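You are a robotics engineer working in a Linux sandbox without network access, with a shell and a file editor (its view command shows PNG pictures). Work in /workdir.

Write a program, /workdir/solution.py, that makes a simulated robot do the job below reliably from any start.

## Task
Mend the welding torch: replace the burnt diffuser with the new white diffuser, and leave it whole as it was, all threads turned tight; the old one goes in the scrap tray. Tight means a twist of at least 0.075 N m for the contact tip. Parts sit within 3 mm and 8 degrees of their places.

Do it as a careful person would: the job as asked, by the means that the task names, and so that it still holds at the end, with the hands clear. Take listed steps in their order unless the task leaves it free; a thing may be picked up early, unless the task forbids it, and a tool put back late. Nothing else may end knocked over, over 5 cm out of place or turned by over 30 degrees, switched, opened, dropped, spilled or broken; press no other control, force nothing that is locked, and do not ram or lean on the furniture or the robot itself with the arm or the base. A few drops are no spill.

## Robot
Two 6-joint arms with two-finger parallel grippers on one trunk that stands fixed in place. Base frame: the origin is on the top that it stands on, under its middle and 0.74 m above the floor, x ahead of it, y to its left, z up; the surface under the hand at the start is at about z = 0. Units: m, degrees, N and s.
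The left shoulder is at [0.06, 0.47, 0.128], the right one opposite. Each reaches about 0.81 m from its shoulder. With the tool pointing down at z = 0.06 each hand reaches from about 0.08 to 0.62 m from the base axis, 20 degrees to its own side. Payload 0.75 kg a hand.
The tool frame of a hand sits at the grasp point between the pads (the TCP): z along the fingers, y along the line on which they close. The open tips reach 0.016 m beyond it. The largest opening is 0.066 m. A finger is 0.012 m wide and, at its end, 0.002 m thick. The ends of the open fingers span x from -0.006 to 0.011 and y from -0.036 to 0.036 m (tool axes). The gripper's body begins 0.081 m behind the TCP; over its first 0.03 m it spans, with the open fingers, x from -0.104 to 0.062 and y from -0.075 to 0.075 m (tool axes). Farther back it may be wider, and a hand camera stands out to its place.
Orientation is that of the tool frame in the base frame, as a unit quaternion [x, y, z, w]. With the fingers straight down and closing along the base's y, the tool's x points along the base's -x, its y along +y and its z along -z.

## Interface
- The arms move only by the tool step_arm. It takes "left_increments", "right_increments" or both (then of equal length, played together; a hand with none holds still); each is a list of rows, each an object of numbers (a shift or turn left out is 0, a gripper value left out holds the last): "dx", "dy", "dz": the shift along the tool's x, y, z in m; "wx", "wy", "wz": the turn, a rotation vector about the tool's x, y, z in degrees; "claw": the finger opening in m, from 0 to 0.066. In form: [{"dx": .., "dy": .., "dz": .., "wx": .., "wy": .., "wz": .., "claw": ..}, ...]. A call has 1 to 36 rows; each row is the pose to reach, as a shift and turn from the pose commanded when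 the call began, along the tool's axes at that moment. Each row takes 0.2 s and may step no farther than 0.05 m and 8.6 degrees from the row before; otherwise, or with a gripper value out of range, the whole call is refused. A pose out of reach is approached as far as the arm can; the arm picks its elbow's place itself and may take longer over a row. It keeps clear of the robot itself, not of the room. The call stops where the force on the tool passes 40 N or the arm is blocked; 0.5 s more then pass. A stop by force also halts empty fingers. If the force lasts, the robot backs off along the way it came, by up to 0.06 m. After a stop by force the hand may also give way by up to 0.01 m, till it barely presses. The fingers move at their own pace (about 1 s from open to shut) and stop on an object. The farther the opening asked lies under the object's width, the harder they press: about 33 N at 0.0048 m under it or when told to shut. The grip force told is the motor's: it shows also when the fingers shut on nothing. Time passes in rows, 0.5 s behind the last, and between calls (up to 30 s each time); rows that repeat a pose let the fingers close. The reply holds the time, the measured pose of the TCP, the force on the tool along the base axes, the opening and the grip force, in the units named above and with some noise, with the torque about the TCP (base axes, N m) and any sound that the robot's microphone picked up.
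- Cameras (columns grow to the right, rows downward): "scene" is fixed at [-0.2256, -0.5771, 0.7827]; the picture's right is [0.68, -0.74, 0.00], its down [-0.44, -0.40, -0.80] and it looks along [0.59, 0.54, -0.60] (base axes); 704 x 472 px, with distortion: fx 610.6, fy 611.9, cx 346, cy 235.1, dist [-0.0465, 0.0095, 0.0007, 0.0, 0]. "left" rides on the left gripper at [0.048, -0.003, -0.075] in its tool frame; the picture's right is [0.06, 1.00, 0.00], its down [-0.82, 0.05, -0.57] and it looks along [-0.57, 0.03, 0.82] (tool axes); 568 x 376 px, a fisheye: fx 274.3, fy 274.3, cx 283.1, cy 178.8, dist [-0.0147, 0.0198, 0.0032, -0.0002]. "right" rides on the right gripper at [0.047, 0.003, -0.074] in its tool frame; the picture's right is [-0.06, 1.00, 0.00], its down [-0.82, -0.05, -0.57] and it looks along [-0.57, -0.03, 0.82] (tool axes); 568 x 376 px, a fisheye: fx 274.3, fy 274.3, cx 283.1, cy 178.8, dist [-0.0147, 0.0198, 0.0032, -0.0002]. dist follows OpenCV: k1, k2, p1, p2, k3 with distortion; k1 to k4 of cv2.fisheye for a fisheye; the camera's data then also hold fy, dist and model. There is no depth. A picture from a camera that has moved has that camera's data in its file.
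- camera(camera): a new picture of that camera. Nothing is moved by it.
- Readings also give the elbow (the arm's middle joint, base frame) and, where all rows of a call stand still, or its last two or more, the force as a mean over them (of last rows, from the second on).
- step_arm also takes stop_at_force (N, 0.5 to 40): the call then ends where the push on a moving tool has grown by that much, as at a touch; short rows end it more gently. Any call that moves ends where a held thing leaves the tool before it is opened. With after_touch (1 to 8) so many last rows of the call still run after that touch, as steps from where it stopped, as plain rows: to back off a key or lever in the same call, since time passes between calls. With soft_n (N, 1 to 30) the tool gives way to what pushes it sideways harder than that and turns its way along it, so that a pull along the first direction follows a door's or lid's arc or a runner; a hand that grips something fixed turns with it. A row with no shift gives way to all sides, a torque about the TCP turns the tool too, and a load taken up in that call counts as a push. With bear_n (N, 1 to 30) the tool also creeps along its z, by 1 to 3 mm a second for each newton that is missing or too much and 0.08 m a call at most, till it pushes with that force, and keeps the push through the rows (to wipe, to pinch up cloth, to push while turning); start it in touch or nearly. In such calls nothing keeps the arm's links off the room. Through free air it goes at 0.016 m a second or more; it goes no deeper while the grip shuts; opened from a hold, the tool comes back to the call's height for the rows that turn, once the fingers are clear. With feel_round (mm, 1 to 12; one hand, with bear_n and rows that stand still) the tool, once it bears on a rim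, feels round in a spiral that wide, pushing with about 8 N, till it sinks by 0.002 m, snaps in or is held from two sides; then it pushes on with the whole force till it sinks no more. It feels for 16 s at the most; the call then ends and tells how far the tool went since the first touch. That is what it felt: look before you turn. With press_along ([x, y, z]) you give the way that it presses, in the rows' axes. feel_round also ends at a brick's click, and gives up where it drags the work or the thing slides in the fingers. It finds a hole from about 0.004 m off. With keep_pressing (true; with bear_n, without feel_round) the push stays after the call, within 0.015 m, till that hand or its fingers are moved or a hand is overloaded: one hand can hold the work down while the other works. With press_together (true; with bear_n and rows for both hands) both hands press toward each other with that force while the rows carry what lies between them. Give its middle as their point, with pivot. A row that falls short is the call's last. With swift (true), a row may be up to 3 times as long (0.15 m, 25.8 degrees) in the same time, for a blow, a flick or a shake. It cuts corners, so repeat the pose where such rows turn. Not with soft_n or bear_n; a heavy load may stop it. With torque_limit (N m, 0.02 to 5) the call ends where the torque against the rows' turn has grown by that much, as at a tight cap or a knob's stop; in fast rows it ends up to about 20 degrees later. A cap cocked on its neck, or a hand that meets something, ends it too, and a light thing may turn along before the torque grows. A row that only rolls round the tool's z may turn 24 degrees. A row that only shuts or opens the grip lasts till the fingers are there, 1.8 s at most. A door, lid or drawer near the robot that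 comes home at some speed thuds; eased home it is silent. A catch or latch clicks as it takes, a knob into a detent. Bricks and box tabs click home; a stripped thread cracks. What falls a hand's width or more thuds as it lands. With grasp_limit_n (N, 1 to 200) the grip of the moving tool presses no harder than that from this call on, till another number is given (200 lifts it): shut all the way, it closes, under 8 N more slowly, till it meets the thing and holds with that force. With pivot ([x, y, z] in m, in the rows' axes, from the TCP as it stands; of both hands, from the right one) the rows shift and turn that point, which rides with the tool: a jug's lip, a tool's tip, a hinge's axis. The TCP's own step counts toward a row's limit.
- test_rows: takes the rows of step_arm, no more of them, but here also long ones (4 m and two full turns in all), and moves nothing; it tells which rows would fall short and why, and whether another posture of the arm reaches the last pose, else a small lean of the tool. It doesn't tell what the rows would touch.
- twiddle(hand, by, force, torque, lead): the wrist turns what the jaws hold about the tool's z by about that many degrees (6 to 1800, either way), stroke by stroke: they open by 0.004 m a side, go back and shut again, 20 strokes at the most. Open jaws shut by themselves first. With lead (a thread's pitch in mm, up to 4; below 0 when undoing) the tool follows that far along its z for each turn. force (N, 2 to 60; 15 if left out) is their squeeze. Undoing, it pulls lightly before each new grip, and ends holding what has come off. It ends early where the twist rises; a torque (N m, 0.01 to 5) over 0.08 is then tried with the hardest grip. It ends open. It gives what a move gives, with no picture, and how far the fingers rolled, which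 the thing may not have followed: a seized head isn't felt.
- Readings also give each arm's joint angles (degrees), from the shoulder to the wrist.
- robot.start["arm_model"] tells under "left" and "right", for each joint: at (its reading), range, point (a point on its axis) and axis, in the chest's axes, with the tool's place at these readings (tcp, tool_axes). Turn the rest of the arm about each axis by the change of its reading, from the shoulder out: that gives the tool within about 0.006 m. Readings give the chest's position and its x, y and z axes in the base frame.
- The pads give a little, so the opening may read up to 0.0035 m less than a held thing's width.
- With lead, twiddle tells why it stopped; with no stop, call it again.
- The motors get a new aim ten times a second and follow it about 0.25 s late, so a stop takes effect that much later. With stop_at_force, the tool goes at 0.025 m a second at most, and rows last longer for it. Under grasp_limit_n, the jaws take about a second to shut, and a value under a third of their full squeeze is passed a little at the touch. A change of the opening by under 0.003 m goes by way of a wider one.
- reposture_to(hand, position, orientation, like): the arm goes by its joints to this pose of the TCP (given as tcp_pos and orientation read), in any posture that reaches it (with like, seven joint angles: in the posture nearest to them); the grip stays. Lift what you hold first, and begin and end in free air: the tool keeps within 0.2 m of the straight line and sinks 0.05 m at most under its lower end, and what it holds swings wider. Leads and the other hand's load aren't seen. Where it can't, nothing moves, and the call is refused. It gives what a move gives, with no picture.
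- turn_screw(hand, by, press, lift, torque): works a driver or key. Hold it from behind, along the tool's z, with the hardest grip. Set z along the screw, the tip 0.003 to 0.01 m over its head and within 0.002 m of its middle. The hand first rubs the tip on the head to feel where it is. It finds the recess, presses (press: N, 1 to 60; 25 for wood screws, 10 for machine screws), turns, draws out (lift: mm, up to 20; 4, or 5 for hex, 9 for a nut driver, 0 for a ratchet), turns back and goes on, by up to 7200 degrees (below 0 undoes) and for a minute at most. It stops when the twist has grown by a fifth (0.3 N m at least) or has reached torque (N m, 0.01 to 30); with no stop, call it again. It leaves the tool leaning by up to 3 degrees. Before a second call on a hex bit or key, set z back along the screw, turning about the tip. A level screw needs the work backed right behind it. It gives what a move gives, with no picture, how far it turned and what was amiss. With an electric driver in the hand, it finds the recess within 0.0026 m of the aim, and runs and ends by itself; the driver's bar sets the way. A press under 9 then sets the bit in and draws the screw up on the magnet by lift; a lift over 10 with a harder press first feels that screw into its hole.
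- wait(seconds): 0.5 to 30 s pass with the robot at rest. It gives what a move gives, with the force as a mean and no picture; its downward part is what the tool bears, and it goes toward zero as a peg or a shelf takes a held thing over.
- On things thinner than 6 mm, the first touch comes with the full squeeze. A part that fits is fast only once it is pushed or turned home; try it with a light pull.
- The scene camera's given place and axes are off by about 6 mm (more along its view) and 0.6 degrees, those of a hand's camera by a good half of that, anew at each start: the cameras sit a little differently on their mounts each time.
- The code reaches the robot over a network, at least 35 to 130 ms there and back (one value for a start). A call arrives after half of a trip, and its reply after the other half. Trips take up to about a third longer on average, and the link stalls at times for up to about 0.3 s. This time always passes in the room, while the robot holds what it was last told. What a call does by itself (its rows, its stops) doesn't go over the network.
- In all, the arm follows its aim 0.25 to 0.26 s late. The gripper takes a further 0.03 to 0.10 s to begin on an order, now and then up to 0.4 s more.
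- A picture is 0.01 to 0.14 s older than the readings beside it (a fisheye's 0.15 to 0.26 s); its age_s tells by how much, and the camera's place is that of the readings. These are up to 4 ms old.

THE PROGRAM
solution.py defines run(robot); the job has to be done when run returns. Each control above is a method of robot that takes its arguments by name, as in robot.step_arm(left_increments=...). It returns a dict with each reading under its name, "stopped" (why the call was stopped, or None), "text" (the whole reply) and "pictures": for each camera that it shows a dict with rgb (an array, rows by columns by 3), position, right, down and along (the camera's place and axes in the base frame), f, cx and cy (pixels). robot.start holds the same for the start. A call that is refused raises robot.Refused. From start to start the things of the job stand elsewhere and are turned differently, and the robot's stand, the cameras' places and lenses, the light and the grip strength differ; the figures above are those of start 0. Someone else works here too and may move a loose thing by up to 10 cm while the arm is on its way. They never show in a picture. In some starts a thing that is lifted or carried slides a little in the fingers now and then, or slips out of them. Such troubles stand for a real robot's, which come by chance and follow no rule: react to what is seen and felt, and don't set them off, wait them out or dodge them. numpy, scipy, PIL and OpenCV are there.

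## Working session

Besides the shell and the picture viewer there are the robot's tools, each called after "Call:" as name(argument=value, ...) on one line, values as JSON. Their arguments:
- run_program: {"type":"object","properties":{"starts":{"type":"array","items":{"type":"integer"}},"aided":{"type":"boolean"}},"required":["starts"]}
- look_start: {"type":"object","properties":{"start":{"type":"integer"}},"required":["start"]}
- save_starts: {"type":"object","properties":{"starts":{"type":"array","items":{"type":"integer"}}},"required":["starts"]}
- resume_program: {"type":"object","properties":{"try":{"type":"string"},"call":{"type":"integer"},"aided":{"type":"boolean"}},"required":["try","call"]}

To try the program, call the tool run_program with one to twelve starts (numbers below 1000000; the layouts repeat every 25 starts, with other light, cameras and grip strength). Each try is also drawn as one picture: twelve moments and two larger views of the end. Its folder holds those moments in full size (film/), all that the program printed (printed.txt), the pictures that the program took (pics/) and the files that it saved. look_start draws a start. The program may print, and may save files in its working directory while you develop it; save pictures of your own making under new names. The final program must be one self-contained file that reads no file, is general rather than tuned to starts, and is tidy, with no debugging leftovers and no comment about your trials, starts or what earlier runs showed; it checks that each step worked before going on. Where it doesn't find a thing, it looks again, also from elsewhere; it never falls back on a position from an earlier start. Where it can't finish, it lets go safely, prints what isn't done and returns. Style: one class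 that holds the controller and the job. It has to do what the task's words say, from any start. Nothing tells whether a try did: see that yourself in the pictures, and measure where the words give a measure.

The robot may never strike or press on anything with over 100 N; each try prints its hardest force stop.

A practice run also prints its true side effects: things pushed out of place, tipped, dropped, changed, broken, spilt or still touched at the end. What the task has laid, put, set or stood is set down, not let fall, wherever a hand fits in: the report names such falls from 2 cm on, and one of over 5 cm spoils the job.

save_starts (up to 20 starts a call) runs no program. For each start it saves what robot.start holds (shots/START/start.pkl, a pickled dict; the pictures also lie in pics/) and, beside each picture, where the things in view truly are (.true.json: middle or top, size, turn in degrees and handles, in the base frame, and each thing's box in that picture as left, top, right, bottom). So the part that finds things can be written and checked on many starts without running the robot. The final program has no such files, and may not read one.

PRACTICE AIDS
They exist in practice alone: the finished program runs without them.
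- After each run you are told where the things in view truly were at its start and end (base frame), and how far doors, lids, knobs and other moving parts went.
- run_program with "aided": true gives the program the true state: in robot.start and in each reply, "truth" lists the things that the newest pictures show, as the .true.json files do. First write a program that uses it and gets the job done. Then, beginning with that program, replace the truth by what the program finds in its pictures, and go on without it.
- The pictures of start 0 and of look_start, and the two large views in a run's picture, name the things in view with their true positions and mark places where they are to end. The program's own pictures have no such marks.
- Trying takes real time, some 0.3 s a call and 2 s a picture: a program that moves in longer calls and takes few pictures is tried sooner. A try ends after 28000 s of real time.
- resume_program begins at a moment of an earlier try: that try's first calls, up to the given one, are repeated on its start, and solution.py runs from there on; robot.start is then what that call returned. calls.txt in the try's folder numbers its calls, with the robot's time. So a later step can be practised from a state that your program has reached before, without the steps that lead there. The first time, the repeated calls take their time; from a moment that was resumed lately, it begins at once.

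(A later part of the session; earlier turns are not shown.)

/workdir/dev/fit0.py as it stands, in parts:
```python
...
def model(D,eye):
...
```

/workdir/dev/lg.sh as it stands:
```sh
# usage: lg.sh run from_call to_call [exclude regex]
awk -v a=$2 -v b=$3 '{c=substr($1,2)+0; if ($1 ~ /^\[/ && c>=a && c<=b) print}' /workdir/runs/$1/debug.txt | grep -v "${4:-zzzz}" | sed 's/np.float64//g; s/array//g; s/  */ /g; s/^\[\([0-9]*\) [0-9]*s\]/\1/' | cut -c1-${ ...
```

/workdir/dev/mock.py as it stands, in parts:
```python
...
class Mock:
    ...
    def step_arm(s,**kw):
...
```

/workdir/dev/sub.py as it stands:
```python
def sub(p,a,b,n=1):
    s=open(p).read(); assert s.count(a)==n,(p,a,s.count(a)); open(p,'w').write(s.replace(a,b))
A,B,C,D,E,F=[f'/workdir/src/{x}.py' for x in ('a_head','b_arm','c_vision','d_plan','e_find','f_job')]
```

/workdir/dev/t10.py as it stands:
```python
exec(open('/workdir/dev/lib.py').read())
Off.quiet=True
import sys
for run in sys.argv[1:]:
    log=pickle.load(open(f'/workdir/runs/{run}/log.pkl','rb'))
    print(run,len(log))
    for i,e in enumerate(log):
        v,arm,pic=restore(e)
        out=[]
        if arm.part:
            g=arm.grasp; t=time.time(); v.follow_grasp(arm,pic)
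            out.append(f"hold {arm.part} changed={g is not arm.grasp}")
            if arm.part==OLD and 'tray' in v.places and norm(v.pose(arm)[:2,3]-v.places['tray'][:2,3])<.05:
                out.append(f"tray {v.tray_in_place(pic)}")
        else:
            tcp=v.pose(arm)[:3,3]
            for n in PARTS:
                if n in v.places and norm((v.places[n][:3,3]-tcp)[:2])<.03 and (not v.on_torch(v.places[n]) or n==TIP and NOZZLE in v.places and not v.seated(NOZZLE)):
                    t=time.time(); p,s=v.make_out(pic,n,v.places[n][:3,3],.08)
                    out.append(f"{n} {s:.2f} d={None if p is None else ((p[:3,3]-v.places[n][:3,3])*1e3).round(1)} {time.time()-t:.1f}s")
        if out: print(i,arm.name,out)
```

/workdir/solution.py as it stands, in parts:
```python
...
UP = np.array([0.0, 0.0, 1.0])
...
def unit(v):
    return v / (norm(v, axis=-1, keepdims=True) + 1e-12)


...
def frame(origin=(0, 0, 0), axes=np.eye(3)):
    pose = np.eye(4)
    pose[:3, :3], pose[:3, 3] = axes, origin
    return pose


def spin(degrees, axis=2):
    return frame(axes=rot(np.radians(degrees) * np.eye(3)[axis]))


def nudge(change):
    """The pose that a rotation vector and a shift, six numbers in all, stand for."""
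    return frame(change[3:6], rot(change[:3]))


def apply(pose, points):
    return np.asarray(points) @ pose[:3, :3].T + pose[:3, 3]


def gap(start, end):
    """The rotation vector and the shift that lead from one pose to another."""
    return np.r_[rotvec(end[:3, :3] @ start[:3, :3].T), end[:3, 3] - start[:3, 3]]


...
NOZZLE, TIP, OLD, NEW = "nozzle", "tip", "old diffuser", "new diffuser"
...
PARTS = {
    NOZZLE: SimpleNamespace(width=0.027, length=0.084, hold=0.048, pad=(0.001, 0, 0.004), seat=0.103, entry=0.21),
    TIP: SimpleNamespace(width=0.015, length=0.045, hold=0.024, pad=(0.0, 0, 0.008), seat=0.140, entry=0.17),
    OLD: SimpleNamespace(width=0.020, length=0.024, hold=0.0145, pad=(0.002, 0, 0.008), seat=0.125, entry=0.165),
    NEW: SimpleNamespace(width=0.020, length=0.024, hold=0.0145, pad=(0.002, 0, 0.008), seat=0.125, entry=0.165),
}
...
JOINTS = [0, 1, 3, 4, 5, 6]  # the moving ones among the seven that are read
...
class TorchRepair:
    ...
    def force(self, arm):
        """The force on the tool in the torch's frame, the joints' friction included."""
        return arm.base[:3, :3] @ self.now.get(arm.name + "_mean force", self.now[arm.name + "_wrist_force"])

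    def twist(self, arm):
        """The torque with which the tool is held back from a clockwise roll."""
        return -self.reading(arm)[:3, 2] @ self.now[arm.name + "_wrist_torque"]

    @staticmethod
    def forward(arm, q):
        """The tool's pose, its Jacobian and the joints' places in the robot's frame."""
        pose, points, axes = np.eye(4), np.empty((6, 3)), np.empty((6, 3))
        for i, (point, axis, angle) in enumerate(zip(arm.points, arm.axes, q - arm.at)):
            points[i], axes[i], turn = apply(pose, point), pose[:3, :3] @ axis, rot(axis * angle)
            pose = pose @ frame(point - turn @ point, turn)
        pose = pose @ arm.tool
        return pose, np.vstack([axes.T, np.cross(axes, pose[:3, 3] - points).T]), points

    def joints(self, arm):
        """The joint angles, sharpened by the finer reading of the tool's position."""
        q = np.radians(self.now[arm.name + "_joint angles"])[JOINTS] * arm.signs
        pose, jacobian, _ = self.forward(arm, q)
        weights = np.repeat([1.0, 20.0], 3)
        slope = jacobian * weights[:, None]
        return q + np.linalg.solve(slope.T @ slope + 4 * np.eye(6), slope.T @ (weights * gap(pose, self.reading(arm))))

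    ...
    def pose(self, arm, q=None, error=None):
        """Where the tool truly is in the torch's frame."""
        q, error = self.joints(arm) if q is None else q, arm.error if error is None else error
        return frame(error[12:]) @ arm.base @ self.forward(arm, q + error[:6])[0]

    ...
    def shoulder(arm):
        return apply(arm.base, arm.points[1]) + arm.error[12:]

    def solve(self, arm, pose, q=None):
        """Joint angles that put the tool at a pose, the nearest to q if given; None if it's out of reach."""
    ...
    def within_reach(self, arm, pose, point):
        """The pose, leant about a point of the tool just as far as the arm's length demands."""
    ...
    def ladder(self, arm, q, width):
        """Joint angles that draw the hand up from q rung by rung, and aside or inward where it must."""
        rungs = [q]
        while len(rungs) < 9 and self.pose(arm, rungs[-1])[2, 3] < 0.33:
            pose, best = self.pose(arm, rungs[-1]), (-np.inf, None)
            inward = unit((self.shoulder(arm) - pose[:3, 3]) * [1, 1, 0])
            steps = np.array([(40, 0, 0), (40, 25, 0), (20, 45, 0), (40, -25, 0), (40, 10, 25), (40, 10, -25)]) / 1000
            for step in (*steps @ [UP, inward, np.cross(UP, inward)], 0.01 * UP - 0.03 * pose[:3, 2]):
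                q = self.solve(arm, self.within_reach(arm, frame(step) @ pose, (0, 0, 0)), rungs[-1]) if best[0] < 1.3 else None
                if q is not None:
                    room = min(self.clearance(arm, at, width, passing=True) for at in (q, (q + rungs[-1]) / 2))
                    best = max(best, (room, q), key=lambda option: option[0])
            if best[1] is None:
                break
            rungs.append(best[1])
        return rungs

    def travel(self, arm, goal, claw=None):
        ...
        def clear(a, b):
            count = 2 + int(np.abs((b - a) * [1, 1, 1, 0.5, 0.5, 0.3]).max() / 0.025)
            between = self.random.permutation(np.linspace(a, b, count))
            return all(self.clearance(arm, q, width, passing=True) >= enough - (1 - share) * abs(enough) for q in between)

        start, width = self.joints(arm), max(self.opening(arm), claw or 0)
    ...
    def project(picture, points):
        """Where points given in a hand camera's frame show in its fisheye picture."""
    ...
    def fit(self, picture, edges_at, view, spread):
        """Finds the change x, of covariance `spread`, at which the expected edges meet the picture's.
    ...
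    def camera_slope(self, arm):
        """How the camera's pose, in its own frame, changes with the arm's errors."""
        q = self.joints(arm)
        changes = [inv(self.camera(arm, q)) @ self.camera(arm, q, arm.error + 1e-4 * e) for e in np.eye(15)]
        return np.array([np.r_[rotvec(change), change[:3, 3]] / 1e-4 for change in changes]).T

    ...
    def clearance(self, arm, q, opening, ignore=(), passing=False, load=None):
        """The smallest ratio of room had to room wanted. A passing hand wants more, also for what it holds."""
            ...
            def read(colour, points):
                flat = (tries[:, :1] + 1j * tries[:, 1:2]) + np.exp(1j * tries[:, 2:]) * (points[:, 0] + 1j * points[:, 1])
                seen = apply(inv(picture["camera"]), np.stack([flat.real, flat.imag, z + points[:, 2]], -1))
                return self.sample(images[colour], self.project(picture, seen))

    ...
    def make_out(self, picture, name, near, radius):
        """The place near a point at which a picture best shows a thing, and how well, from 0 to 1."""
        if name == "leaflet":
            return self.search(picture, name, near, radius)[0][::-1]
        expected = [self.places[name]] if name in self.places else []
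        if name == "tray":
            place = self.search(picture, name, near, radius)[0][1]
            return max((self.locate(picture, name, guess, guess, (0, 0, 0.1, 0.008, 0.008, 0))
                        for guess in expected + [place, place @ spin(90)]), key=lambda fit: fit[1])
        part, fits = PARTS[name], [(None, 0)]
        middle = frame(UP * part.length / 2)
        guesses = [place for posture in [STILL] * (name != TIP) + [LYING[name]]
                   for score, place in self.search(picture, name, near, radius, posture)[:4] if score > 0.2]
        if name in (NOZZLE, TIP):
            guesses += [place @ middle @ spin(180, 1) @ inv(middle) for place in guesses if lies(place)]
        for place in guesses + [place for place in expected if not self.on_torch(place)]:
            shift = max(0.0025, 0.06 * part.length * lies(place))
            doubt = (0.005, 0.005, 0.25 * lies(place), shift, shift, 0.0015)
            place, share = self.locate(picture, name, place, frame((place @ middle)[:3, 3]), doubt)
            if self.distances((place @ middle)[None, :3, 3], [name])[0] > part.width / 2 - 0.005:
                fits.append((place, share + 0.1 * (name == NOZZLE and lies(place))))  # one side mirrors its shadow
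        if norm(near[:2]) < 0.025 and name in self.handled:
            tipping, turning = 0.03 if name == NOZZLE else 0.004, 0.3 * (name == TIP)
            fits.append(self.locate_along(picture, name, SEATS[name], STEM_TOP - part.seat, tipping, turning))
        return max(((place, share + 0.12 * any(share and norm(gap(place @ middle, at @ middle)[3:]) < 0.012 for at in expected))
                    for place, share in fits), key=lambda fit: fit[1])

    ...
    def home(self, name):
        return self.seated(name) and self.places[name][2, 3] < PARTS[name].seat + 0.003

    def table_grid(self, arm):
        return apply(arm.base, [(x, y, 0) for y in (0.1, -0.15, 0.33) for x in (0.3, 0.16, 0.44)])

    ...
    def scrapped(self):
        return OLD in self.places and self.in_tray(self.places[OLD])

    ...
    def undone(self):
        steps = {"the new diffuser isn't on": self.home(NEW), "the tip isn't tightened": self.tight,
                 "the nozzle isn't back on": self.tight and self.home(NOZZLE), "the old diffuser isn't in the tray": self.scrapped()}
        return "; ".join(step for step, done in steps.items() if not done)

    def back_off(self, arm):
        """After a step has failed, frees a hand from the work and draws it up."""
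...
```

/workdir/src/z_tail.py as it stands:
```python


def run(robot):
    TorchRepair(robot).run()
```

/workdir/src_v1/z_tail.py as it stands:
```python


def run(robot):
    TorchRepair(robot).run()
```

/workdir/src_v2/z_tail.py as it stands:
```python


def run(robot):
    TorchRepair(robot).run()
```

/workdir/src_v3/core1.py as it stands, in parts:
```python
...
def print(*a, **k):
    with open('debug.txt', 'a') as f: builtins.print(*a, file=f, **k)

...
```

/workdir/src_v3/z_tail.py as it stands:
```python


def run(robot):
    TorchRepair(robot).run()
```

```bash
cd /workdir && bash dev/lg.sh 026_start15 246 300 "search\|locate\|refine" | cut -c1-170 | head -90
```

```text
247 LOOK 22 left True tcp [ 16.9 43.3 248.8] err [-1.6 -0.8 0.6 1.2 1.7 -0.1]
247 TRUE tip [15. 73. 8.] tilt 90 yaw 20.0 | mine-true None
247 tour tip 0.84 [22.6 51.7 7.5]
247 MARK screw call 247 cpu 29
247 carry tip left 57 3.45 [ 0. 0. 145.]
247 travel left 0 1 0.85 0.26 [ 78. 2. 131. -49. 28. -99.]
250 LOOK 23 left True tcp [ 9.1 75.7 53. ] err [-1.2 -1. 0.7 1.2 1.5 0.1]
250 spotted tip 0.93 [22.7 51.9 7.4] [-0.34 0.94 0. ]
250 settle [ 0.64 -0.08 0.26] [1.86 1.35 0.05]
251 settle [-0.25 -0.28 0.81] [ 0.77 -1.2 1.64]
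252 feed [-12. 9.2 24.1] [-1.8 0.9] [-0.05, -1.35, 2.94]
253 feed [-12. 11.8 12.3] [ 0.3 -1. ] [0.46, -1.02, 2.89]
254 feed [-12. 12.5 -0.2] [ 1.4 -0.2] [-0.39, -1.2, 2.7]
254 settle [ 0.06 -0.51 0.95] [ 1.39 -0.18 0.18]
255 settle [ 0.17 -0.2 0.55] [-0.95 -0.36 1.86]
256 settle [ 0.19 0.34 -0.06] [ 0.07 -0.3 1.04]
257 grip tip 0.0198
258 feed [10. 8.3 26.7] [ 0.6 -0.9] [1.11, -2.77, -4.14]
259 trouble the tip slipped out of the fingers
261 TEXT step_arm stopped in row 1 (left hand): the held thing left the tool; the commanded pose is now the measured one ['stopped in row 1 (left hand
263 trouble the left arm was stopped
264 travel left 1 0 0.85 0.25 [70. 2. 84. -1. 92. 70.]
267 LOOK 24 left True tcp [-16.1 77.1 247. ] err [-1.1 -1.1 0.7 1.1 1.7 0.3]
267 TRUE tip [24. 70. 8.] tilt 90 yaw 38.0 | mine-true None
267 tour tip 0.86 [38.6 52. 7.6]
267 MARK screw call 267 cpu 36
267 carry tip left 57 3.63 [ 0. 0. 145.]
267 travel left 0 1 0.85 -0.24 [ 76. 4. 129. -48. 28. -101.]
270 LOOK 25 left True tcp [20.5 73.4 52.5] err [-1. -1. 0.7 1.1 1.5 0.3]
270 spotted tip 0.94 [38.5 52.5 7.2] [-0.61 0.79 0. ]
270 settle [ 0.5 -0.21 0.23] [-0.27 0.56 0.4 ]
271 feed [-12. 12. 22.6] [-1.1 -1.4] [0.26, 0.75, 2.48]
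272 feed [-12. 13.7 8.9] [ 1.1 -1. ] [-0.09, -1.38, 2.81]
273 feed [-8.9 9. -0.1] [-0.2 0.2] [0.18, -1.31, 2.93]
273 settle [0.13 0.08 0. ] [-0.22 0.18 0.05]
274 grip tip 0.0161
275 feed [10. 11. 24.] [1.1 0.3] [1.19, -4.53, -4.28]
276 feed [10. 10. 14.] [ 2.7 -2.1] [0.17, 0.7, -5.03]
277 feed [10. 13.1 0.9] [0.2 1.1] [0.3, 0.73, -5.22]
277 travel left 2 1 0.85 0.98 [ 53. 37. 54. 49. 118. -113.]
280 LOOK 26 left False tcp [ 12.4 2.4 217.5] err [-1. -1. 0.7 1.1 1.5 0.3]
280 TRUE tip [ 4. 3. 206.] tilt 0 yaw 120.0 | mine-true (([-1.7, -0.7, 5. ]), 0.4)
280 settle [-0.23 0.32 0.03] [-2.4 -7.43 1.92]
281 settle [ 0.03 -0.03 -0.07] [ 0.96 0.11 -0.57]
282 feed [-10. 11.4 18. ] [-0.8 -1.2] [1.24, -1.97, 2.57]
283 feed [-10. 12.1 5.9] [-0.8 -1.1] [4.94, -6.95, 1.71]
284 feed [-5.9 4.9 1. ] [-0.7 -0.6] [5.24, -6.02, 1.68]
285 feed [-4. 4. 16.] [-0.9 -0.1] [4.23, -5.51, 1.62]
286 feed [-4. 4.5 11.5] [-0.5 -0.3] [6.68, -7.12, 4.59]
287 feed [-4. 0.1 11.4] [-0.4 -0.4] [8.11, -7.08, 11.05]
287 rim 4.4
288 feed [5. 2.2 2.8] [ 0.4 -0.9] [-3.24, 4.56, -3.67]
289 feed [ 2.8 3.1 -0.3] [-0. -0.] [-3.5, 4.32, -3.85]
291 LOOK 27 left False tcp [ 10. -4.8 188.5] err [-1. -1. 0.7 1.1 1.5 0.3]
291 TRUE tip [ 2. -4. 177.] tilt 1 yaw 121.0 | mine-true (([-2.1, -1.1, 0.6]), 0.6)
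291 settle [ 0.15 0.55 -1.01] [-0.15 5.13 -1.58]
292 settle [0.01 0.7 0.88] [-1. -0.6 -0.85]
293 settle [-0.24 -0.19 0.98] [ 0.33 -0.79 0.92]
294 settle [-0.31 -0.21 0.94] [ 0.43 -0.66 0.41]
295 settle [-0.31 0. 0.99] [-0.02 -0.62 0.25]
296 settle [-0.23 0.03 0.95] [-0.11 -0.4 -0.03]
297 settle [-0.2 0.05 0.96] [-0.2 -0.41 -0.21]
299 feed [-3. 3.5 10.3] [0.6 0.2] [5.54, -6.79, 0.84]
300 feed [-3. 3.7 6.6] [1.6 1.3] [4.49, -8.23, 2.95]
```

```bash
cd /workdir && python3 dev/build.py final && awk 'length>122 {print FNR": "length}' solution.py | tr '\n' ' ' && cat > dev/lint.py <<'EOF'
import ast,re,collections
s=open('/workdir/solution.py').read(); t=ast.parse(s)
words=collections.Counter(re.findall(r'[A-Za-z_]\w*',s))
for n in ast.walk(t):
    if isinstance(n,ast.FunctionDef):
        if words[n.name]<2: print('unused def',n.name)
        st={x.id for x in ast.walk(n) if isinstance(x,ast.Name) and isinstance(x.ctx,ast.Store)}|{a.arg for a in n.args.args}
        ld={x.id for x in ast.walk(n) if isinstance(x,ast.Name) and isinstance(x.ctx,ast.Load)}
        if st-ld-{'_'}: print(n.name,'unused',st-ld-{'_'})
for n in t.body:
    if isinstance(n,ast.Assign):
        for x in ast.walk(n.targets[0]):
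            if isinstance(x,ast.Name) and words[x.id]<2: print('unused const',x.id)
EOF
echo; python3 dev/lint.py; awk 'length>122 {print FNR": "$0}' solution.py
```

```text
1485 lines
456: 128 696: 129 819: 125 852: 123 860: 131 923: 124 942: 123 992: 128 1020: 123 1057: 123 1433: 133 
unused def __init__
table_grid unused {'self'}
456:                 q = self.solve(arm, self.within_reach(arm, frame(step) @ pose, (0, 0, 0)), rungs[-1]) if best[0] < 1.3 else None
696:         fixed = {name: self.places[name] for name in ("base", "torch", NOZZLE, TIP, OLD) if name not in PARTS or self.home(name)}
819:             clumsy, skewed = 40 * abs(aside) + abs(skew) / 25, frame(UP * part.hold) @ spin(skew, 0) @ frame(-UP * part.hold)
852:                 access = cost < best.cost and self.access(arm, name, place, grasp, place is source, None, best.cost - cost)
860:         spots = apply(self.arms[0].base, [(x, y, 0.01) for x in np.arange(0.13, 0.46, 0.03) for y in np.arange(-0.36, 0.37, 0.03)])
923:         return points[np.abs(depths + 0.0017) < 0.0013][:40], np.c_[ring + (low + high)[:2] / 2, np.full(len(ring), low[2])]
942:                 flat = (tries[:, :1] + 1j * tries[:, 1:2]) + np.exp(1j * tries[:, 2:]) * (points[:, 0] + 1j * points[:, 1])
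992:         return max(((place, share + 0.12 * any(share and norm(gap(place @ middle, at @ middle)[3:]) < 0.012 for at in expected))
1020:             for arm in sorted(self.arms, key=lambda arm: norm(target - self.shoulder(arm)) + 0.3 * bool(arm.part))[:count]:
1057:         slope = np.vstack([np.array([self.project(picture, apply(inv(nudge(1e-4 * e)), mark)) - self.project(picture, mark)
1433:                  "the nozzle isn't back on": self.tight and self.home(NOZZLE), "the old diffuser isn't in the tray": self.scrapped()}
```

```bash
cd /workdir && awk 'length>120 && length<=122 {print FNR": "$0}' solution.py; python3 - <<'EOF'
exec(open('dev/sub.py').read())
sub(B,'''            for step in (*steps @ [UP, inward, np.cross(UP, inward)], 0.01 * UP - 0.03 * pose[:3, 2]):
                q = self.solve(arm, self.within_reach(arm, frame(step) @ pose, (0, 0, 0)), rungs[-1]) if best[0] < 1.3 else None
                if q is not None:
                    room = min(self.clearance(arm, at, width, passing=True) for at in (q, (q + rungs[-1]) / 2))
                    best = max(best, (room, q), key=lambda option: option[0])
''','''            for step in (*steps @ [UP, inward, np.cross(UP, inward)], 0.01 * UP - 0.03 * pose[:3, 2]):
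                q = self.solve(arm, self.within_reach(arm, frame(step) @ pose, (0, 0, 0)), rungs[-1])
                if q is not None:
                    room = min(self.clearance(arm, at, width, passing=True) for at in (q, (q + rungs[-1]) / 2))
                    best = max(best, (room, q), key=lambda option: option[0])
                if best[0] >= 1.3:
                    break
''')
sub(C,'''        fixed = {name: self.places[name] for name in ("base", "torch", NOZZLE, TIP, OLD) if name not in PARTS or self.home(name)}
''','''        fixed = {name: self.places[name] for name in ("base", "torch", *filter(self.home, (NOZZLE, TIP, OLD)))}
''')
sub(D,'''            clumsy, skewed = 40 * abs(aside) + abs(skew) / 25, frame(UP * part.hold) @ spin(skew, 0) @ frame(-UP * part.hold)
''','''            clumsy = 40 * abs(aside) + abs(skew) / 25
            skewed = frame(UP * part.hold) @ spin(skew, 0) @ frame(-UP * part.hold)
''')
sub(D,'''                access = cost < best.cost and self.access(arm, name, place, grasp, place is source, None, best.cost - cost)
''','''                budget = best.cost - cost if cost < best.cost else 0
                access = budget and self.access(arm, name, place, grasp, place is source, budget=budget)
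''')
sub(D,'''        spots = apply(self.arms[0].base, [(x, y, 0.01) for x in np.arange(0.13, 0.46, 0.03) for y in np.arange(-0.36, 0.37, 0.03)])
''','''        grid = product(np.arange(0.13, 0.46, 0.03), np.arange(-0.36, 0.37, 0.03), [0.01])
        spots = apply(self.arms[0].base, list(grid))
''')
sub(E,'''        return points[np.abs(depths + 0.0017) < 0.0013][:40], np.c_[ring + (low + high)[:2] / 2, np.full(len(ring), low[2])]
''','''        around = np.c_[ring + (low + high)[:2] / 2, np.full(len(ring), low[2])]
        return points[np.abs(depths + 0.0017) < 0.0013][:40], around
''')
sub(E,'''                flat = (tries[:, :1] + 1j * tries[:, 1:2]) + np.exp(1j * tries[:, 2:]) * (points[:, 0] + 1j * points[:, 1])
''','''                flat = (tries @ [1, 1j, 0])[:, None] + np.exp(1j * tries[:, 2:]) * (points @ [1, 1j, 0])
''')
sub(E,'''        return max(((place, share + 0.12 * any(share and norm(gap(place @ middle, at @ middle)[3:]) < 0.012 for at in expected))
                    for place, share in fits), key=lambda fit: fit[1])
''','''        for at in expected:  # less has to show of a part that is where it should be
            fits = [(place, share + 0.12 * (norm(gap(place @ middle, at @ middle)[3:]) < 0.012)) for place, share in fits]
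        return max(fits, key=lambda fit: fit[1], default=(None, 0))
''')
sub(E,"        part, fits = PARTS[name], [(None, 0)]\n","        part, fits = PARTS[name], []\n")
sub(E,'''            for arm in sorted(self.arms, key=lambda arm: norm(target - self.shoulder(arm)) + 0.3 * bool(arm.part))[:count]:
''','''            arms = sorted(self.arms, key=lambda arm: norm(target - self.shoulder(arm)) + 0.3 * bool(arm.part))
            for arm in arms[:count]:
''')
sub(E,'''        slope = np.vstack([np.array([self.project(picture, apply(inv(nudge(1e-4 * e)), mark)) - self.project(picture, mark)
                                     for e in np.eye(6)]).T / 1e-4 for mark in marks]) @ self.camera_slope(arm)
''','''        nudged = np.array([self.project(picture, apply(inv(nudge(1e-4 * e)), marks)) for e in np.eye(6)])
        slope = (nudged - self.project(picture, marks)).reshape(6, 4).T / 1e-4 @ self.camera_slope(arm)
''')
sub(E,'''    def table_grid(self, arm):
''','''    @staticmethod
    def table_grid(arm):
''')
sub(F,'''        steps = {"the new diffuser isn't on": self.home(NEW), "the tip isn't tightened": self.tight,
                 "the nozzle isn't back on": self.tight and self.home(NOZZLE), "the old diffuser isn't in the tray": self.scrapped()}
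''','''        steps = {"the new diffuser isn't on": self.home(NEW),
                 "the tip isn't tightened": self.tight,
                 "the nozzle isn't back on": self.tight and self.home(NOZZLE),
                 "the old diffuser isn't in the tray": self.scrapped()}
''')
EOF
python3 dev/build.py final; awk 'length>120 {print FNR": "$0}' solution.py
```

```text
224:             name=name, signs=signs, at=np.radians(model["at"])[JOINTS] * signs, limits=np.radians(model["range"])[JOINTS],
225:             points=np.array(model["point"])[JOINTS] + chest, axes=unit(np.array(model["axis"])[JOINTS] * signs[:, None]),
386:             self.now = self.robot.step_arm(**{arm.name + "_increments": [{"wz": a} for a in angles.tolist()]}, **options)
470:             return all(self.clearance(arm, q, width, passing=True) >= enough - (1 - share) * abs(enough) for q in between)
758:         links = np.vstack([np.linspace(joints[2], joints[4], 12), np.linspace(joints[4], apply(pose, (0, 0, -0.14)), 4)])
859:         """Places on the table with room all round for a part to stand, and then to lie, the nearest to a point first."""
1496 lines
224:             name=name, signs=signs, at=np.radians(model["at"])[JOINTS] * signs, limits=np.radians(model["range"])[JOINTS],
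225:             points=np.array(model["point"])[JOINTS] + chest, axes=unit(np.array(model["axis"])[JOINTS] * signs[:, None]),
386:             self.now = self.robot.step_arm(**{arm.name + "_increments": [{"wz": a} for a in angles.tolist()]}, **options)
472:             return all(self.clearance(arm, q, width, passing=True) >= enough - (1 - share) * abs(enough) for q in between)
760:         links = np.vstack([np.linspace(joints[2], joints[4], 12), np.linspace(joints[4], apply(pose, (0, 0, -0.14)), 4)])
863:         """Places on the table with room all round for a part to stand, and then to lie, the nearest to a point first."""
999:             fits = [(place, share + 0.12 * (norm(gap(place @ middle, at @ middle)[3:]) < 0.012)) for place, share in fits]
```

```bash
cd /workdir && python3 - <<'EOF'
exec(open('dev/sub.py').read())
sub(B,'''            name=name, signs=signs, at=np.radians(model["at"])[JOINTS] * signs, limits=np.radians(model["range"])[JOINTS],
            points=np.array(model["point"])[JOINTS] + chest, axes=unit(np.array(model["axis"])[JOINTS] * signs[:, None]),
''','''            name=name, signs=signs, at=np.radians(model["at"])[JOINTS] * signs,
            limits=np.radians(model["range"])[JOINTS], points=np.array(model["point"])[JOINTS] + chest,
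            axes=unit(np.array(model["axis"])[JOINTS] * signs[:, None]),
''')
sub(B,'''            self.now = self.robot.step_arm(**{arm.name + "_increments": [{"wz": a} for a in angles.tolist()]}, **options)
''','''            rows = [{"wz": angle} for angle in angles.tolist()]
            self.now = self.robot.step_arm(**{arm.name + "_increments": rows}, **options)
''')
sub(B,'''            between = self.random.permutation(np.linspace(a, b, count))
            return all(self.clearance(arm, q, width, passing=True) >= enough - (1 - share) * abs(enough) for q in between)
''','''            between, least = self.random.permutation(np.linspace(a, b, count)), enough - (1 - share) * abs(enough)
            return all(self.clearance(arm, q, width, passing=True) >= least for q in between)
''')
sub(D,'''        links = np.vstack([np.linspace(joints[2], joints[4], 12), np.linspace(joints[4], apply(pose, (0, 0, -0.14)), 4)])
''','''        elbow, wrist, flange = joints[2], joints[4], apply(pose, (0, 0, -0.14))
        links = np.vstack([np.linspace(elbow, wrist, 12), np.linspace(wrist, flange, 4)])
''')
sub(D,"""Places on the table with room all round for a part to stand, and then to lie, the nearest to a point first.""","""Places on the table with room all round for a part to stand, then to lie, the nearest to a point first.""")
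sub(E,'''            fits = [(place, share + 0.12 * (norm(gap(place @ middle, at @ middle)[3:]) < 0.012)) for place, share in fits]
''','''            fits = [(place, share + 0.12 * (norm((place - at) @ middle[:, 3]) < 0.012)) for place, share in fits]
''')
EOF
python3 dev/build.py final; awk 'length>120 {print FNR": "$0}' solution.py; python3 dev/lint.py; OMP_NUM_THREADS=1 python3 dev/t14.py 025_start14:350; OMP_NUM_THREADS=1 python3 dev/t10.py 026_start22 | head -30; OMP_NUM_THREADS=1 python3 dev/mock.py 1 4 | cut -c1-200; cat dev/t12.py | head -30
```

```text
1499 lines
unused def __init__
025_start14 26 --- 0.27 tilt 0 score 0.73 (array([ 0.,  0., -0.]), array([0., 0., 1.])) 1.2s
025_start14 27 vis 0.31 tilt 0 score 0.92 (array([ 0., -0., -0.]), array([-0.,  0.,  1.])) 1.2s
025_start14 28 --- 0.28 tilt 0 score 0.83 (array([ 0., -0.,  0.]), array([-0.,  0.,  1.])) 1.1s
025_start14 29 vis 0.14 tilt 0 score 0.78 (array([-1., -0.,  1.]), array([ 0., -0.,  1.])) 0.9s
026_start22 31
6 left ['new diffuser 0.93 d=[ 0.3 -0.3  0.4] 1.3s']
7 left ['hold new diffuser changed=False']
8 left ['new diffuser 1.02 d=[-0.3 -2.4 -0.8] 1.0s']
11 left ['hold nozzle changed=False']
12 left ['nozzle 0.94 d=[ 1.7 -1.7 -0.1] 1.1s']
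13 left ['tip 0.27 d=[ -51.6   17.4 -132.3] 0.6s']
14 left ['tip 0.30 d=[ -98.5   21.5 -132.4] 0.5s']
17 right ['hold old diffuser changed=False', 'tray True']
18 right ['hold old diffuser changed=False', 'tray True']
19 right ['old diffuser 1.02 d=[ 0.8  1.4 -1. ] 1.2s']
21 right ['new diffuser 0.97 d=[-0.7  0.2  0.6] 1.3s']
22 right ['hold new diffuser changed=False']
23 right ['hold new diffuser changed=False']
25 left ['hold tip changed=False']
26 left ['hold tip changed=False']
27 left ['nozzle 0.95 d=[-0.3 -0.1 -0.2] 1.1s']
28 left ['hold nozzle changed=False']
29 left ['hold nozzle changed=False']
1 ok  sim 458s calls 293 pics 28 cpu 13 worst 1.07  | noz l 0 0.03;old r 15 0.31;new r 15 0.79
4 ok  sim 536s calls 352 pics 31 cpu 25 worst 0.97 [-0.112  0.013  0.021] | new l 57 3.05;noz l 0 0.01;old r 33 0.95;new r 33 0.63
# robustness of find_fixture under larger arm errors: perturb the reading-side error of first survey pictures
exec(open('/workdir/dev/lib.py').read())
Off.quiet=True
import sys,glob
rng=np.random.default_rng(int(sys.argv[1])); scale=float(sys.argv[2])
tot=[0,0,0]
for run in sorted(glob.glob('/workdir/runs/02[23]_start*')):
    log=pickle.load(open(f'{run}/log.pkl','rb')); out=[]
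    for i,e in enumerate(log[:6]):
        v,arm,pic=restore(e,'before')
        if arm.tied: continue
        # reference: unperturbed
        ok0=v.find_fixture(arm,pic); ref=v.camera(arm); 
        res=''
        for k in range(3):
            v,arm,pic=restore(e,'before'); v.random=np.random.default_rng(k)
            # start from the fitted error plus a random offset
            w,a2,p2=restore(e,'before'); w.find_fixture(a2,p2)
            arm.error=arm.error.copy(); arm.error[:6]=a2.error[:6]+np.radians([3,1.5,1.5,2.5,2,2])*scale*rng.normal(size=6)
            pic['camera']=v.camera(arm)
            ok=v.find_fixture(arm,pic); d=gap(ref,v.camera(arm))
            kind=0 if ok and norm(d[3:])<.004 else 1 if not ok else 2
            tot[kind]+=1; res+='.-X'[kind]+(str((np.r_[np.degrees(d[:3]),d[3:]*1e3]).round(1)) if kind==2 else '')
        out.append(f"{i}{'' if ok0 else '!'}{res}")
    print(run[-11:],' '.join(out),flush=True)
print(tot)
```

```bash
cd /workdir && OMP_NUM_THREADS=1 timeout 500 python3 dev/t12.py 1 0.7 | tail -12 | cut -c1-160; python3 dev/build.py final; cp solution.py final_v1.py; rm -rf src_v4; cp -r src src_v4
```

```text
/022_start7 0... 3...
/023_start0 0... 3...
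023_start10 0... 3...
023_start12 0... 3...
023_start14 0... 3...
023_start16 0!--- 3...
/023_start2 0... 3-..
/023_start3 0... 3...
/023_start4 0... 3...
/023_start7 0... 3...
/023_start8 0... 3...
[92, 4, 0]
1499 lines
```

Call:
run_program(starts=[25,26,27,28,29,30,31,32,33,34,35,36], aided=false)

```text
start 25: the program ran to its end; ended at 683 s after 435 calls; force stops 0; side effects: none; picture: runs/027_start25/film.png
truly, at the start (base frame, m): white diffuser middle [0.354, 0.126, 0.02], turned -41.0 degrees; contact tip middle [0.31, 0.15, 0.163], turned -90.0 degrees; gas nozzle middle [0.31, 0.15, 0.145], turned -90.0 degrees; torch scrap top [0.26, -0.09, 0.004], turned -90.0 degrees; torch leaflet middle [0.513, 0.069, 0.133], turned -92.0 degrees
truly, at the end (base frame, m): contact tip middle [0.31, 0.15, 0.163], turned 149.0 degrees; gas nozzle middle [0.31, 0.15, 0.146], turned -94.0 degrees; burnt diffuser middle [0.259, -0.089, 0.016], turned 20.0 degrees; torch scrap top [0.26, -0.09, 0.004], turned -90.0 degrees
The torch is mended.

start 26: the program ran to its end; ended at 584 s after 382 calls; force stops 0; side effects: none; picture: runs/027_start26/film.png
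truly, at the start (base frame, m): white diffuser middle [0.253, 0.089, 0.012], turned -171.0 degrees; contact tip middle [0.31, 0.05, 0.163], turned -90.0 degrees; gas nozzle middle [0.31, 0.05, 0.145], turned -90.0 degrees; torch scrap top [0.26, -0.19, 0.004], turned -90.0 degrees; scrap tray middle [0.26, -0.19, 0.015], turned -90.0 degrees; torch leaflet middle [0.512, -0.027, 0.133], turned -105.0 degrees
truly, at the end (base frame, m): contact tip middle [0.31, 0.05, 0.163], turned 146.0 degrees; gas nozzle middle [0.311, 0.05, 0.145], turned -93.0 degrees; burnt diffuser middle [0.259, -0.188, 0.016], turned -102.0 degrees; torch scrap top [0.26, -0.19, 0.004], turned -90.0 degrees; scrap tray middle [0.26, -0.19, 0.015], turned -90.0 degrees
The torch is mended.

start 27: the program ran to its end; ended at 683 s after 418 calls; force stops 0; side effects: none; picture: runs/027_start27/film.png
truly, at the start (base frame, m): white diffuser middle [0.335, 0.137, 0.02], turned 96.0 degrees; contact tip middle [0.31, 0.15, 0.163], turned -90.0 degrees; gas nozzle middle [0.31, 0.15, 0.145], turned -90.0 degrees; torch scrap top [0.26, -0.09, 0.004], turned -90.0 degrees; torch leaflet middle [0.523, 0.208, 0.133], turned -91.0 degrees
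truly, at the end (base frame, m): contact tip middle [0.31, 0.15, 0.163], turned 149.0 degrees; gas nozzle middle [0.31, 0.15, 0.145], turned -93.0 degrees; burnt diffuser middle [0.261, -0.089, 0.016], turned 121.0 degrees; torch scrap top [0.26, -0.09, 0.004], turned -90.0 degrees; torch leaflet middle [0.523, 0.208, 0.133], turned -91.0 degrees
The torch is mended.

start 28: the program ran to its end; ended at 607 s after 404 calls; force stops 0; side effects: none; picture: runs/027_start28/film.png
truly, at the start (base frame, m): white diffuser middle [0.325, 0.04, 0.02], turned -46.0 degrees; contact tip middle [0.36, 0.05, 0.163], turned -90.0 degrees; gas nozzle middle [0.36, 0.05, 0.145], turned -90.0 degrees; torch scrap top [0.31, -0.19, 0.004], turned -90.0 degrees; scrap tray middle [0.31, -0.19, 0.015], turned -90.0 degrees; torch leaflet middle [0.529, 0.002, 0.133], turned -79.0 degrees
truly, at the end (base frame, m): contact tip middle [0.36, 0.05, 0.162], turned 59.0 degrees; gas nozzle middle [0.361, 0.049, 0.145], turned -94.0 degrees; burnt diffuser middle [0.309, -0.189, 0.016], turned -109.0 degrees; torch scrap top [0.31, -0.19, 0.004], turned -90.0 degrees; scrap tray middle [0.31, -0.19, 0.015], turned -90.0 degrees
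The torch is mended.

start 29: the program ran to its end; ended at 647 s after 428 calls; force stops 0; side effects: none; picture: runs/027_start29/film.png
truly, at the start (base frame, m): white diffuser middle [0.352, 0.163, 0.009], turned -169.0 degrees; contact tip middle [0.36, 0.1, 0.163], turned -90.0 degrees; gas nozzle middle [0.36, 0.1, 0.145], turned -90.0 degrees; torch scrap top [0.31, -0.14, 0.004], turned -90.0 degrees; torch leaflet middle [0.587, 0.128, 0.133], turned -94.0 degrees; scrap tray middle [0.31, -0.14, 0.015], turned -90.0 degrees
truly, at the end (base frame, m): contact tip middle [0.36, 0.1, 0.163], turned 150.0 degrees; gas nozzle middle [0.36, 0.1, 0.145], turned -97.0 degrees; burnt diffuser middle [0.308, -0.14, 0.016], turned -59.0 degrees; torch scrap top [0.31, -0.14, 0.004], turned -90.0 degrees; scrap tray middle [0.31, -0.14, 0.015], turned -90.0 degrees
The torch is mended.

start 30: the program ran to its end; ended at 642 s after 451 calls; force stops 0; side effects: none; picture: runs/027_start30/film.png
truly, at the start (base frame, m): white diffuser middle [0.32, 0.115, 0.026], turned -70.0 degrees; contact tip middle [0.36, -0.05, 0.163], turned -90.0 degrees; gas nozzle middle [0.36, -0.05, 0.145], turned -90.0 degrees; torch scrap top [0.31, -0.29, 0.004], turned -90.0 degrees; scrap tray middle [0.31, -0.29, 0.015], turned -90.0 degrees; torch leaflet middle [0.523, -0.098, 0.133], turned -94.0 degrees
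truly, at the end (base frame, m): white diffuser middle [0.36, -0.05, 0.137], turned -80.0 degrees; gas nozzle middle [0.36, -0.049, 0.146], turned -95.0 degrees; burnt diffuser middle [0.312, -0.287, 0.016], turned -131.0 degrees; torch scrap top [0.31, -0.29, 0.004], turned -90.0 degrees; scrap tray middle [0.31, -0.29, 0.015], turned -90.0 degrees
The torch is mended.

start 31: the program ran to its end; ended at 644 s after 430 calls; force stops 0; side effects: none; picture: runs/027_start31/film.png
truly, at the start (base frame, m): white diffuser middle [0.35, 0.229, 0.012], turned -147.0 degrees; contact tip middle [0.31, 0.1, 0.163], turned -90.0 degrees; gas nozzle middle [0.31, 0.1, 0.145], turned -90.0 degrees; torch scrap top [0.26, -0.14, 0.004], turned -90.0 degrees; torch leaflet middle [0.547, 0.111, 0.133], turned -79.0 degrees
truly, at the end (base frame, m): contact tip middle [0.31, 0.1, 0.163], turned 149.0 degrees; gas nozzle middle [0.31, 0.1, 0.146], turned -92.0 degrees; burnt diffuser middle [0.26, -0.136, 0.016], turned -98.0 degrees; torch scrap top [0.26, -0.14, 0.004], turned -90.0 degrees; scrap tray middle [0.26, -0.14, 0.015], turned -90.0 degrees
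The torch is mended.

start 32: the program ran to its end; ended at 594 s after 374 calls; force stops 0; side effects: none; picture: runs/027_start32/film.png
truly, at the start (base frame, m): white diffuser middle [0.283, 0.08, 0.012], turned 94.0 degrees; contact tip middle [0.26, 0.0, 0.163], turned -90.0 degrees; gas nozzle middle [0.26, 0.0, 0.145], turned -90.0 degrees; torch scrap top [0.21, -0.24, 0.004], turned -90.0 degrees; torch leaflet middle [0.48, -0.098, 0.133], turned -97.0 degrees; scrap tray middle [0.21, -0.24, 0.015], turned -90.0 degrees
truly, at the end (base frame, m): contact tip middle [0.26, 0.0, 0.163], turned 150.0 degrees; gas nozzle middle [0.261, -0.001, 0.146], turned -89.0 degrees; burnt diffuser middle [0.215, -0.24, 0.016], turned -100.0 degrees; torch scrap top [0.21, -0.24, 0.004], turned -90.0 degrees; scrap tray middle [0.21, -0.24, 0.015], turned -90.0 degrees
The torch is mended.

start 33: the program ran to its end; ended at 620 s after 418 calls; force stops 0; side effects: none; picture: runs/027_start33/film.png
truly, at the start (base frame, m): white diffuser middle [0.332, 0.058, 0.012], turned 23.0 degrees; contact tip middle [0.26, 0.05, 0.163], turned -90.0 degrees; gas nozzle middle [0.26, 0.05, 0.145], turned -90.0 degrees; torch scrap top [0.21, -0.19, 0.004], turned -90.0 degrees; torch leaflet middle [0.468, 0.172, 0.133], turned -87.0 degrees; scrap tray middle [0.21, -0.19, 0.015], turned -90.0 degrees
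truly, at the end (base frame, m): contact tip middle [0.26, 0.05, 0.163], turned 115.0 degrees; gas nozzle middle [0.26, 0.049, 0.145], turned -92.0 degrees; burnt diffuser middle [0.21, -0.188, 0.016], turned -89.0 degrees; torch scrap top [0.21, -0.19, 0.004], turned -90.0 degrees; scrap tray middle [0.21, -0.19, 0.015], turned -90.0 degrees; torch leaflet middle [0.468, 0.172, 0.133], turned -87.0 degrees
The torch is mended.

start 34: the program ran to its end; ended at 643 s after 411 calls; force stops 0; side effects: none; picture: runs/027_start34/film.png
truly, at the start (base frame, m): white diffuser middle [0.33, 0.161, 0.012], turned -126.0 degrees; contact tip middle [0.31, 0.0, 0.163], turned -90.0 degrees; gas nozzle middle [0.31, 0.0, 0.145], turned -90.0 degrees; torch scrap top [0.26, -0.24, 0.004], turned -90.0 degrees; scrap tray middle [0.26, -0.24, 0.015], turned -90.0 degrees; torch leaflet middle [0.488, -0.003, 0.133], turned -95.0 degrees
truly, at the end (base frame, m): white diffuser middle [0.31, 0.0, 0.137], turned -113.0 degrees; contact tip middle [0.31, 0.0, 0.163], turned 133.0 degrees; gas nozzle middle [0.31, 0.0, 0.145], turned -95.0 degrees; burnt diffuser middle [0.26, -0.24, 0.016], turned -120.0 degrees; torch scrap top [0.26, -0.24, 0.004], turned -90.0 degrees; scrap tray middle [0.26, -0.24, 0.015], turned -90.0 degrees
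The torch is mended.

start 35: the program ran to its end; ended at 692 s after 471 calls; force stops 0; side effects: none; picture: runs/027_start35/film.png
truly, at the start (base frame, m): white diffuser middle [0.215, 0.283, 0.026], turned 80.0 degrees; contact tip middle [0.26, 0.05, 0.163], turned -90.0 degrees; gas nozzle middle [0.26, 0.05, 0.145], turned -90.0 degrees; torch scrap top [0.21, -0.19, 0.004], turned -90.0 degrees; torch leaflet middle [0.474, -0.041, 0.133], turned -100.0 degrees; scrap tray middle [0.21, -0.19, 0.015], turned -90.0 degrees
truly, at the end (base frame, m): contact tip middle [0.26, 0.05, 0.163], turned 132.0 degrees; gas nozzle middle [0.261, 0.05, 0.146], turned -98.0 degrees; burnt diffuser middle [0.21, -0.189, 0.016], turned -109.0 degrees; torch scrap top [0.21, -0.19, 0.004], turned -90.0 degrees; scrap tray middle [0.21, -0.19, 0.015], turned -90.0 degrees
The torch is mended.

start 36: the program ran to its end; ended at 587 s after 412 calls; force stops 0; side effects: none; picture: runs/027_start36/film.png
truly, at the start (base frame, m): white diffuser middle [0.132, 0.126, 0.012], turned -156.0 degrees; contact tip middle [0.21, 0.05, 0.163], turned -90.0 degrees; gas nozzle middle [0.21, 0.05, 0.145], turned -90.0 degrees; torch scrap top [0.16, -0.19, 0.004], turned -90.0 degrees; torch leaflet middle [0.385, -0.041, 0.133], turned -94.0 degrees; scrap tray middle [0.16, -0.19, 0.015], turned -90.0 degrees
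truly, at the end (base frame, m): contact tip middle [0.21, 0.05, 0.163], turned 149.0 degrees; gas nozzle middle [0.211, 0.05, 0.145], turned -77.0 degrees; burnt diffuser middle [0.159, -0.188, 0.016], turned -89.0 degrees; torch scrap top [0.16, -0.19, 0.004], turned -90.0 degrees; scrap tray middle [0.16, -0.19, 0.015], turned -90.0 degrees
Trouble: it found no way there; nothing moved
The torch is mended.
```

```bash
cd /workdir; ls runs/027_start36 runs/027_start36/film; grep -n "reposture" runs/027_start36/calls.txt | cut -c1-260; sed -n 1,3p runs/027_start36/calls.txt | cut -c1-300; for k in 0 2 21 22 23 24 1 15 17; do echo "== $k"; grep -E "wind|creep" runs/026_start$k/debug.txt | sed 's/^\[[0-9]* [0-9]*s\] *//' | tr '\n' ';' | sed 's/creep //g' | cut -c1-420; echo; done
```

```text
runs/027_start36:
calls.txt
film
film.png
pics
printed.txt
solution.py

runs/027_start36/film:
00_0s.png
01_32s.png
02_64s.png
03_94s.png
04_119s.png
05_148s.png
06_186s.png
07_232s.png
08_292s.png
09_386s.png
10_481s.png
11_587s.png
1:1 0.8 s reposture_to
2:2 1.6 s reposture_to
330:330 492.6 s reposture_to
331:331 493.4 s reposture_to
1 0.8 s reposture_to
2 1.6 s reposture_to
3 3.0 s step_arm
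== 0
wind 120 False -8.8 0.067;wind 240 False -127.1 0.042;wind 240 False -126.7 0.017;wind 240 False -125.7 0.047;wind 240 False -125.4 0.032;wind 240 False -125.0 0.03;wind 240 True 3.0 -0.043;114.2 0.056;116.1 0.044;118.0 0.036;120.0 -0.006;121.9 0.004;124.3 0.024;wind 116 True -12.2 -0.012;128.2 0.337;

== 2
wind 120 False -6.7 0.062;wind 240 False -125.3 0.023;wind 240 False -124.2 0.038;wind 240 False -124.7 0.014;wind 240 False -124.0 0.043;wind 240 False -123.2 0.031;wind 240 True -29.3 0.018;145.6 0.354;

== 21
wind 120 False -2.6 0.048;wind 240 False -121.5 -0.014;wind 240 False -120.9 0.015;wind 240 False -120.3 0.047;wind 240 False -119.9 0.022;wind 240 False -119.8 0.009;wind 240 True -87.8 0.0;209.0 0.198;211.1 0.299;

== 22
wind 120 False -7.2 0.013;wind 240 False -124.7 0.001;wind 240 False -125.0 -0.013;wind 240 False -124.2 0.034;wind 240 False -125.0 -0.008;wind 240 False -123.1 0.026;wind 240 True -10.3 -0.0;127.6 0.359;

== 23
wind 120 False 3.3 0.031;wind 240 False -116.1 0.009;wind 240 False -115.1 0.078;wind 240 False -115.3 0.009;wind 240 False -114.8 0.05;wind 240 False -114.5 0.01;wind 240 True -6.5 0.02;132.7 0.34;

== 24
wind 120 False -8.3 0.046;wind 240 False -127.7 0.043;wind 240 False -126.4 0.057;wind 240 False -125.5 0.031;wind 240 False -125.8 0.008;wind 240 False -125.5 -0.005;wind 240 True -41.2 -0.018;156.4 0.297;

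== 1
wind 120 False -0.6 0.03;wind 240 False -119.5 0.005;wind 240 False -120.1 -0.018;wind 240 False -119.7 0.077;wind 240 False -119.4 0.029;wind 240 False -118.6 0.029;wind 240 True 12.0 -0.029;111.1 0.098;113.1 0.138;115.0 0.146;116.8 0.167;118.8 0.148;120.7 0.154;123.0 0.143;124.4 0.335;

== 15
wind 120 False -4.2 0.026;wind 240 False -122.7 -0.003;wind 240 False -123.0 0.024;wind 240 False -121.8 0.025;wind 240 False -121.0 0.044;wind 240 False -120.3 0.021;wind 240 True -18.1 -0.02;137.9 0.256;

== 17
wind 120 False -3.0 0.037;wind 240 False -122.1 0.083;wind 240 False -120.3 0.016;wind 240 False -119.0 0.045;wind 240 False -119.9 0.033;wind 240 False -118.7 0.028;wind 240 True 4.0 0.0;118.3 0.148;120.1 0.147;122.6 0.036;124.6 0.007;126.6 0.027;128.6 0.046;wind 111 True -41.9 -0.01;163.5 0.348;
```

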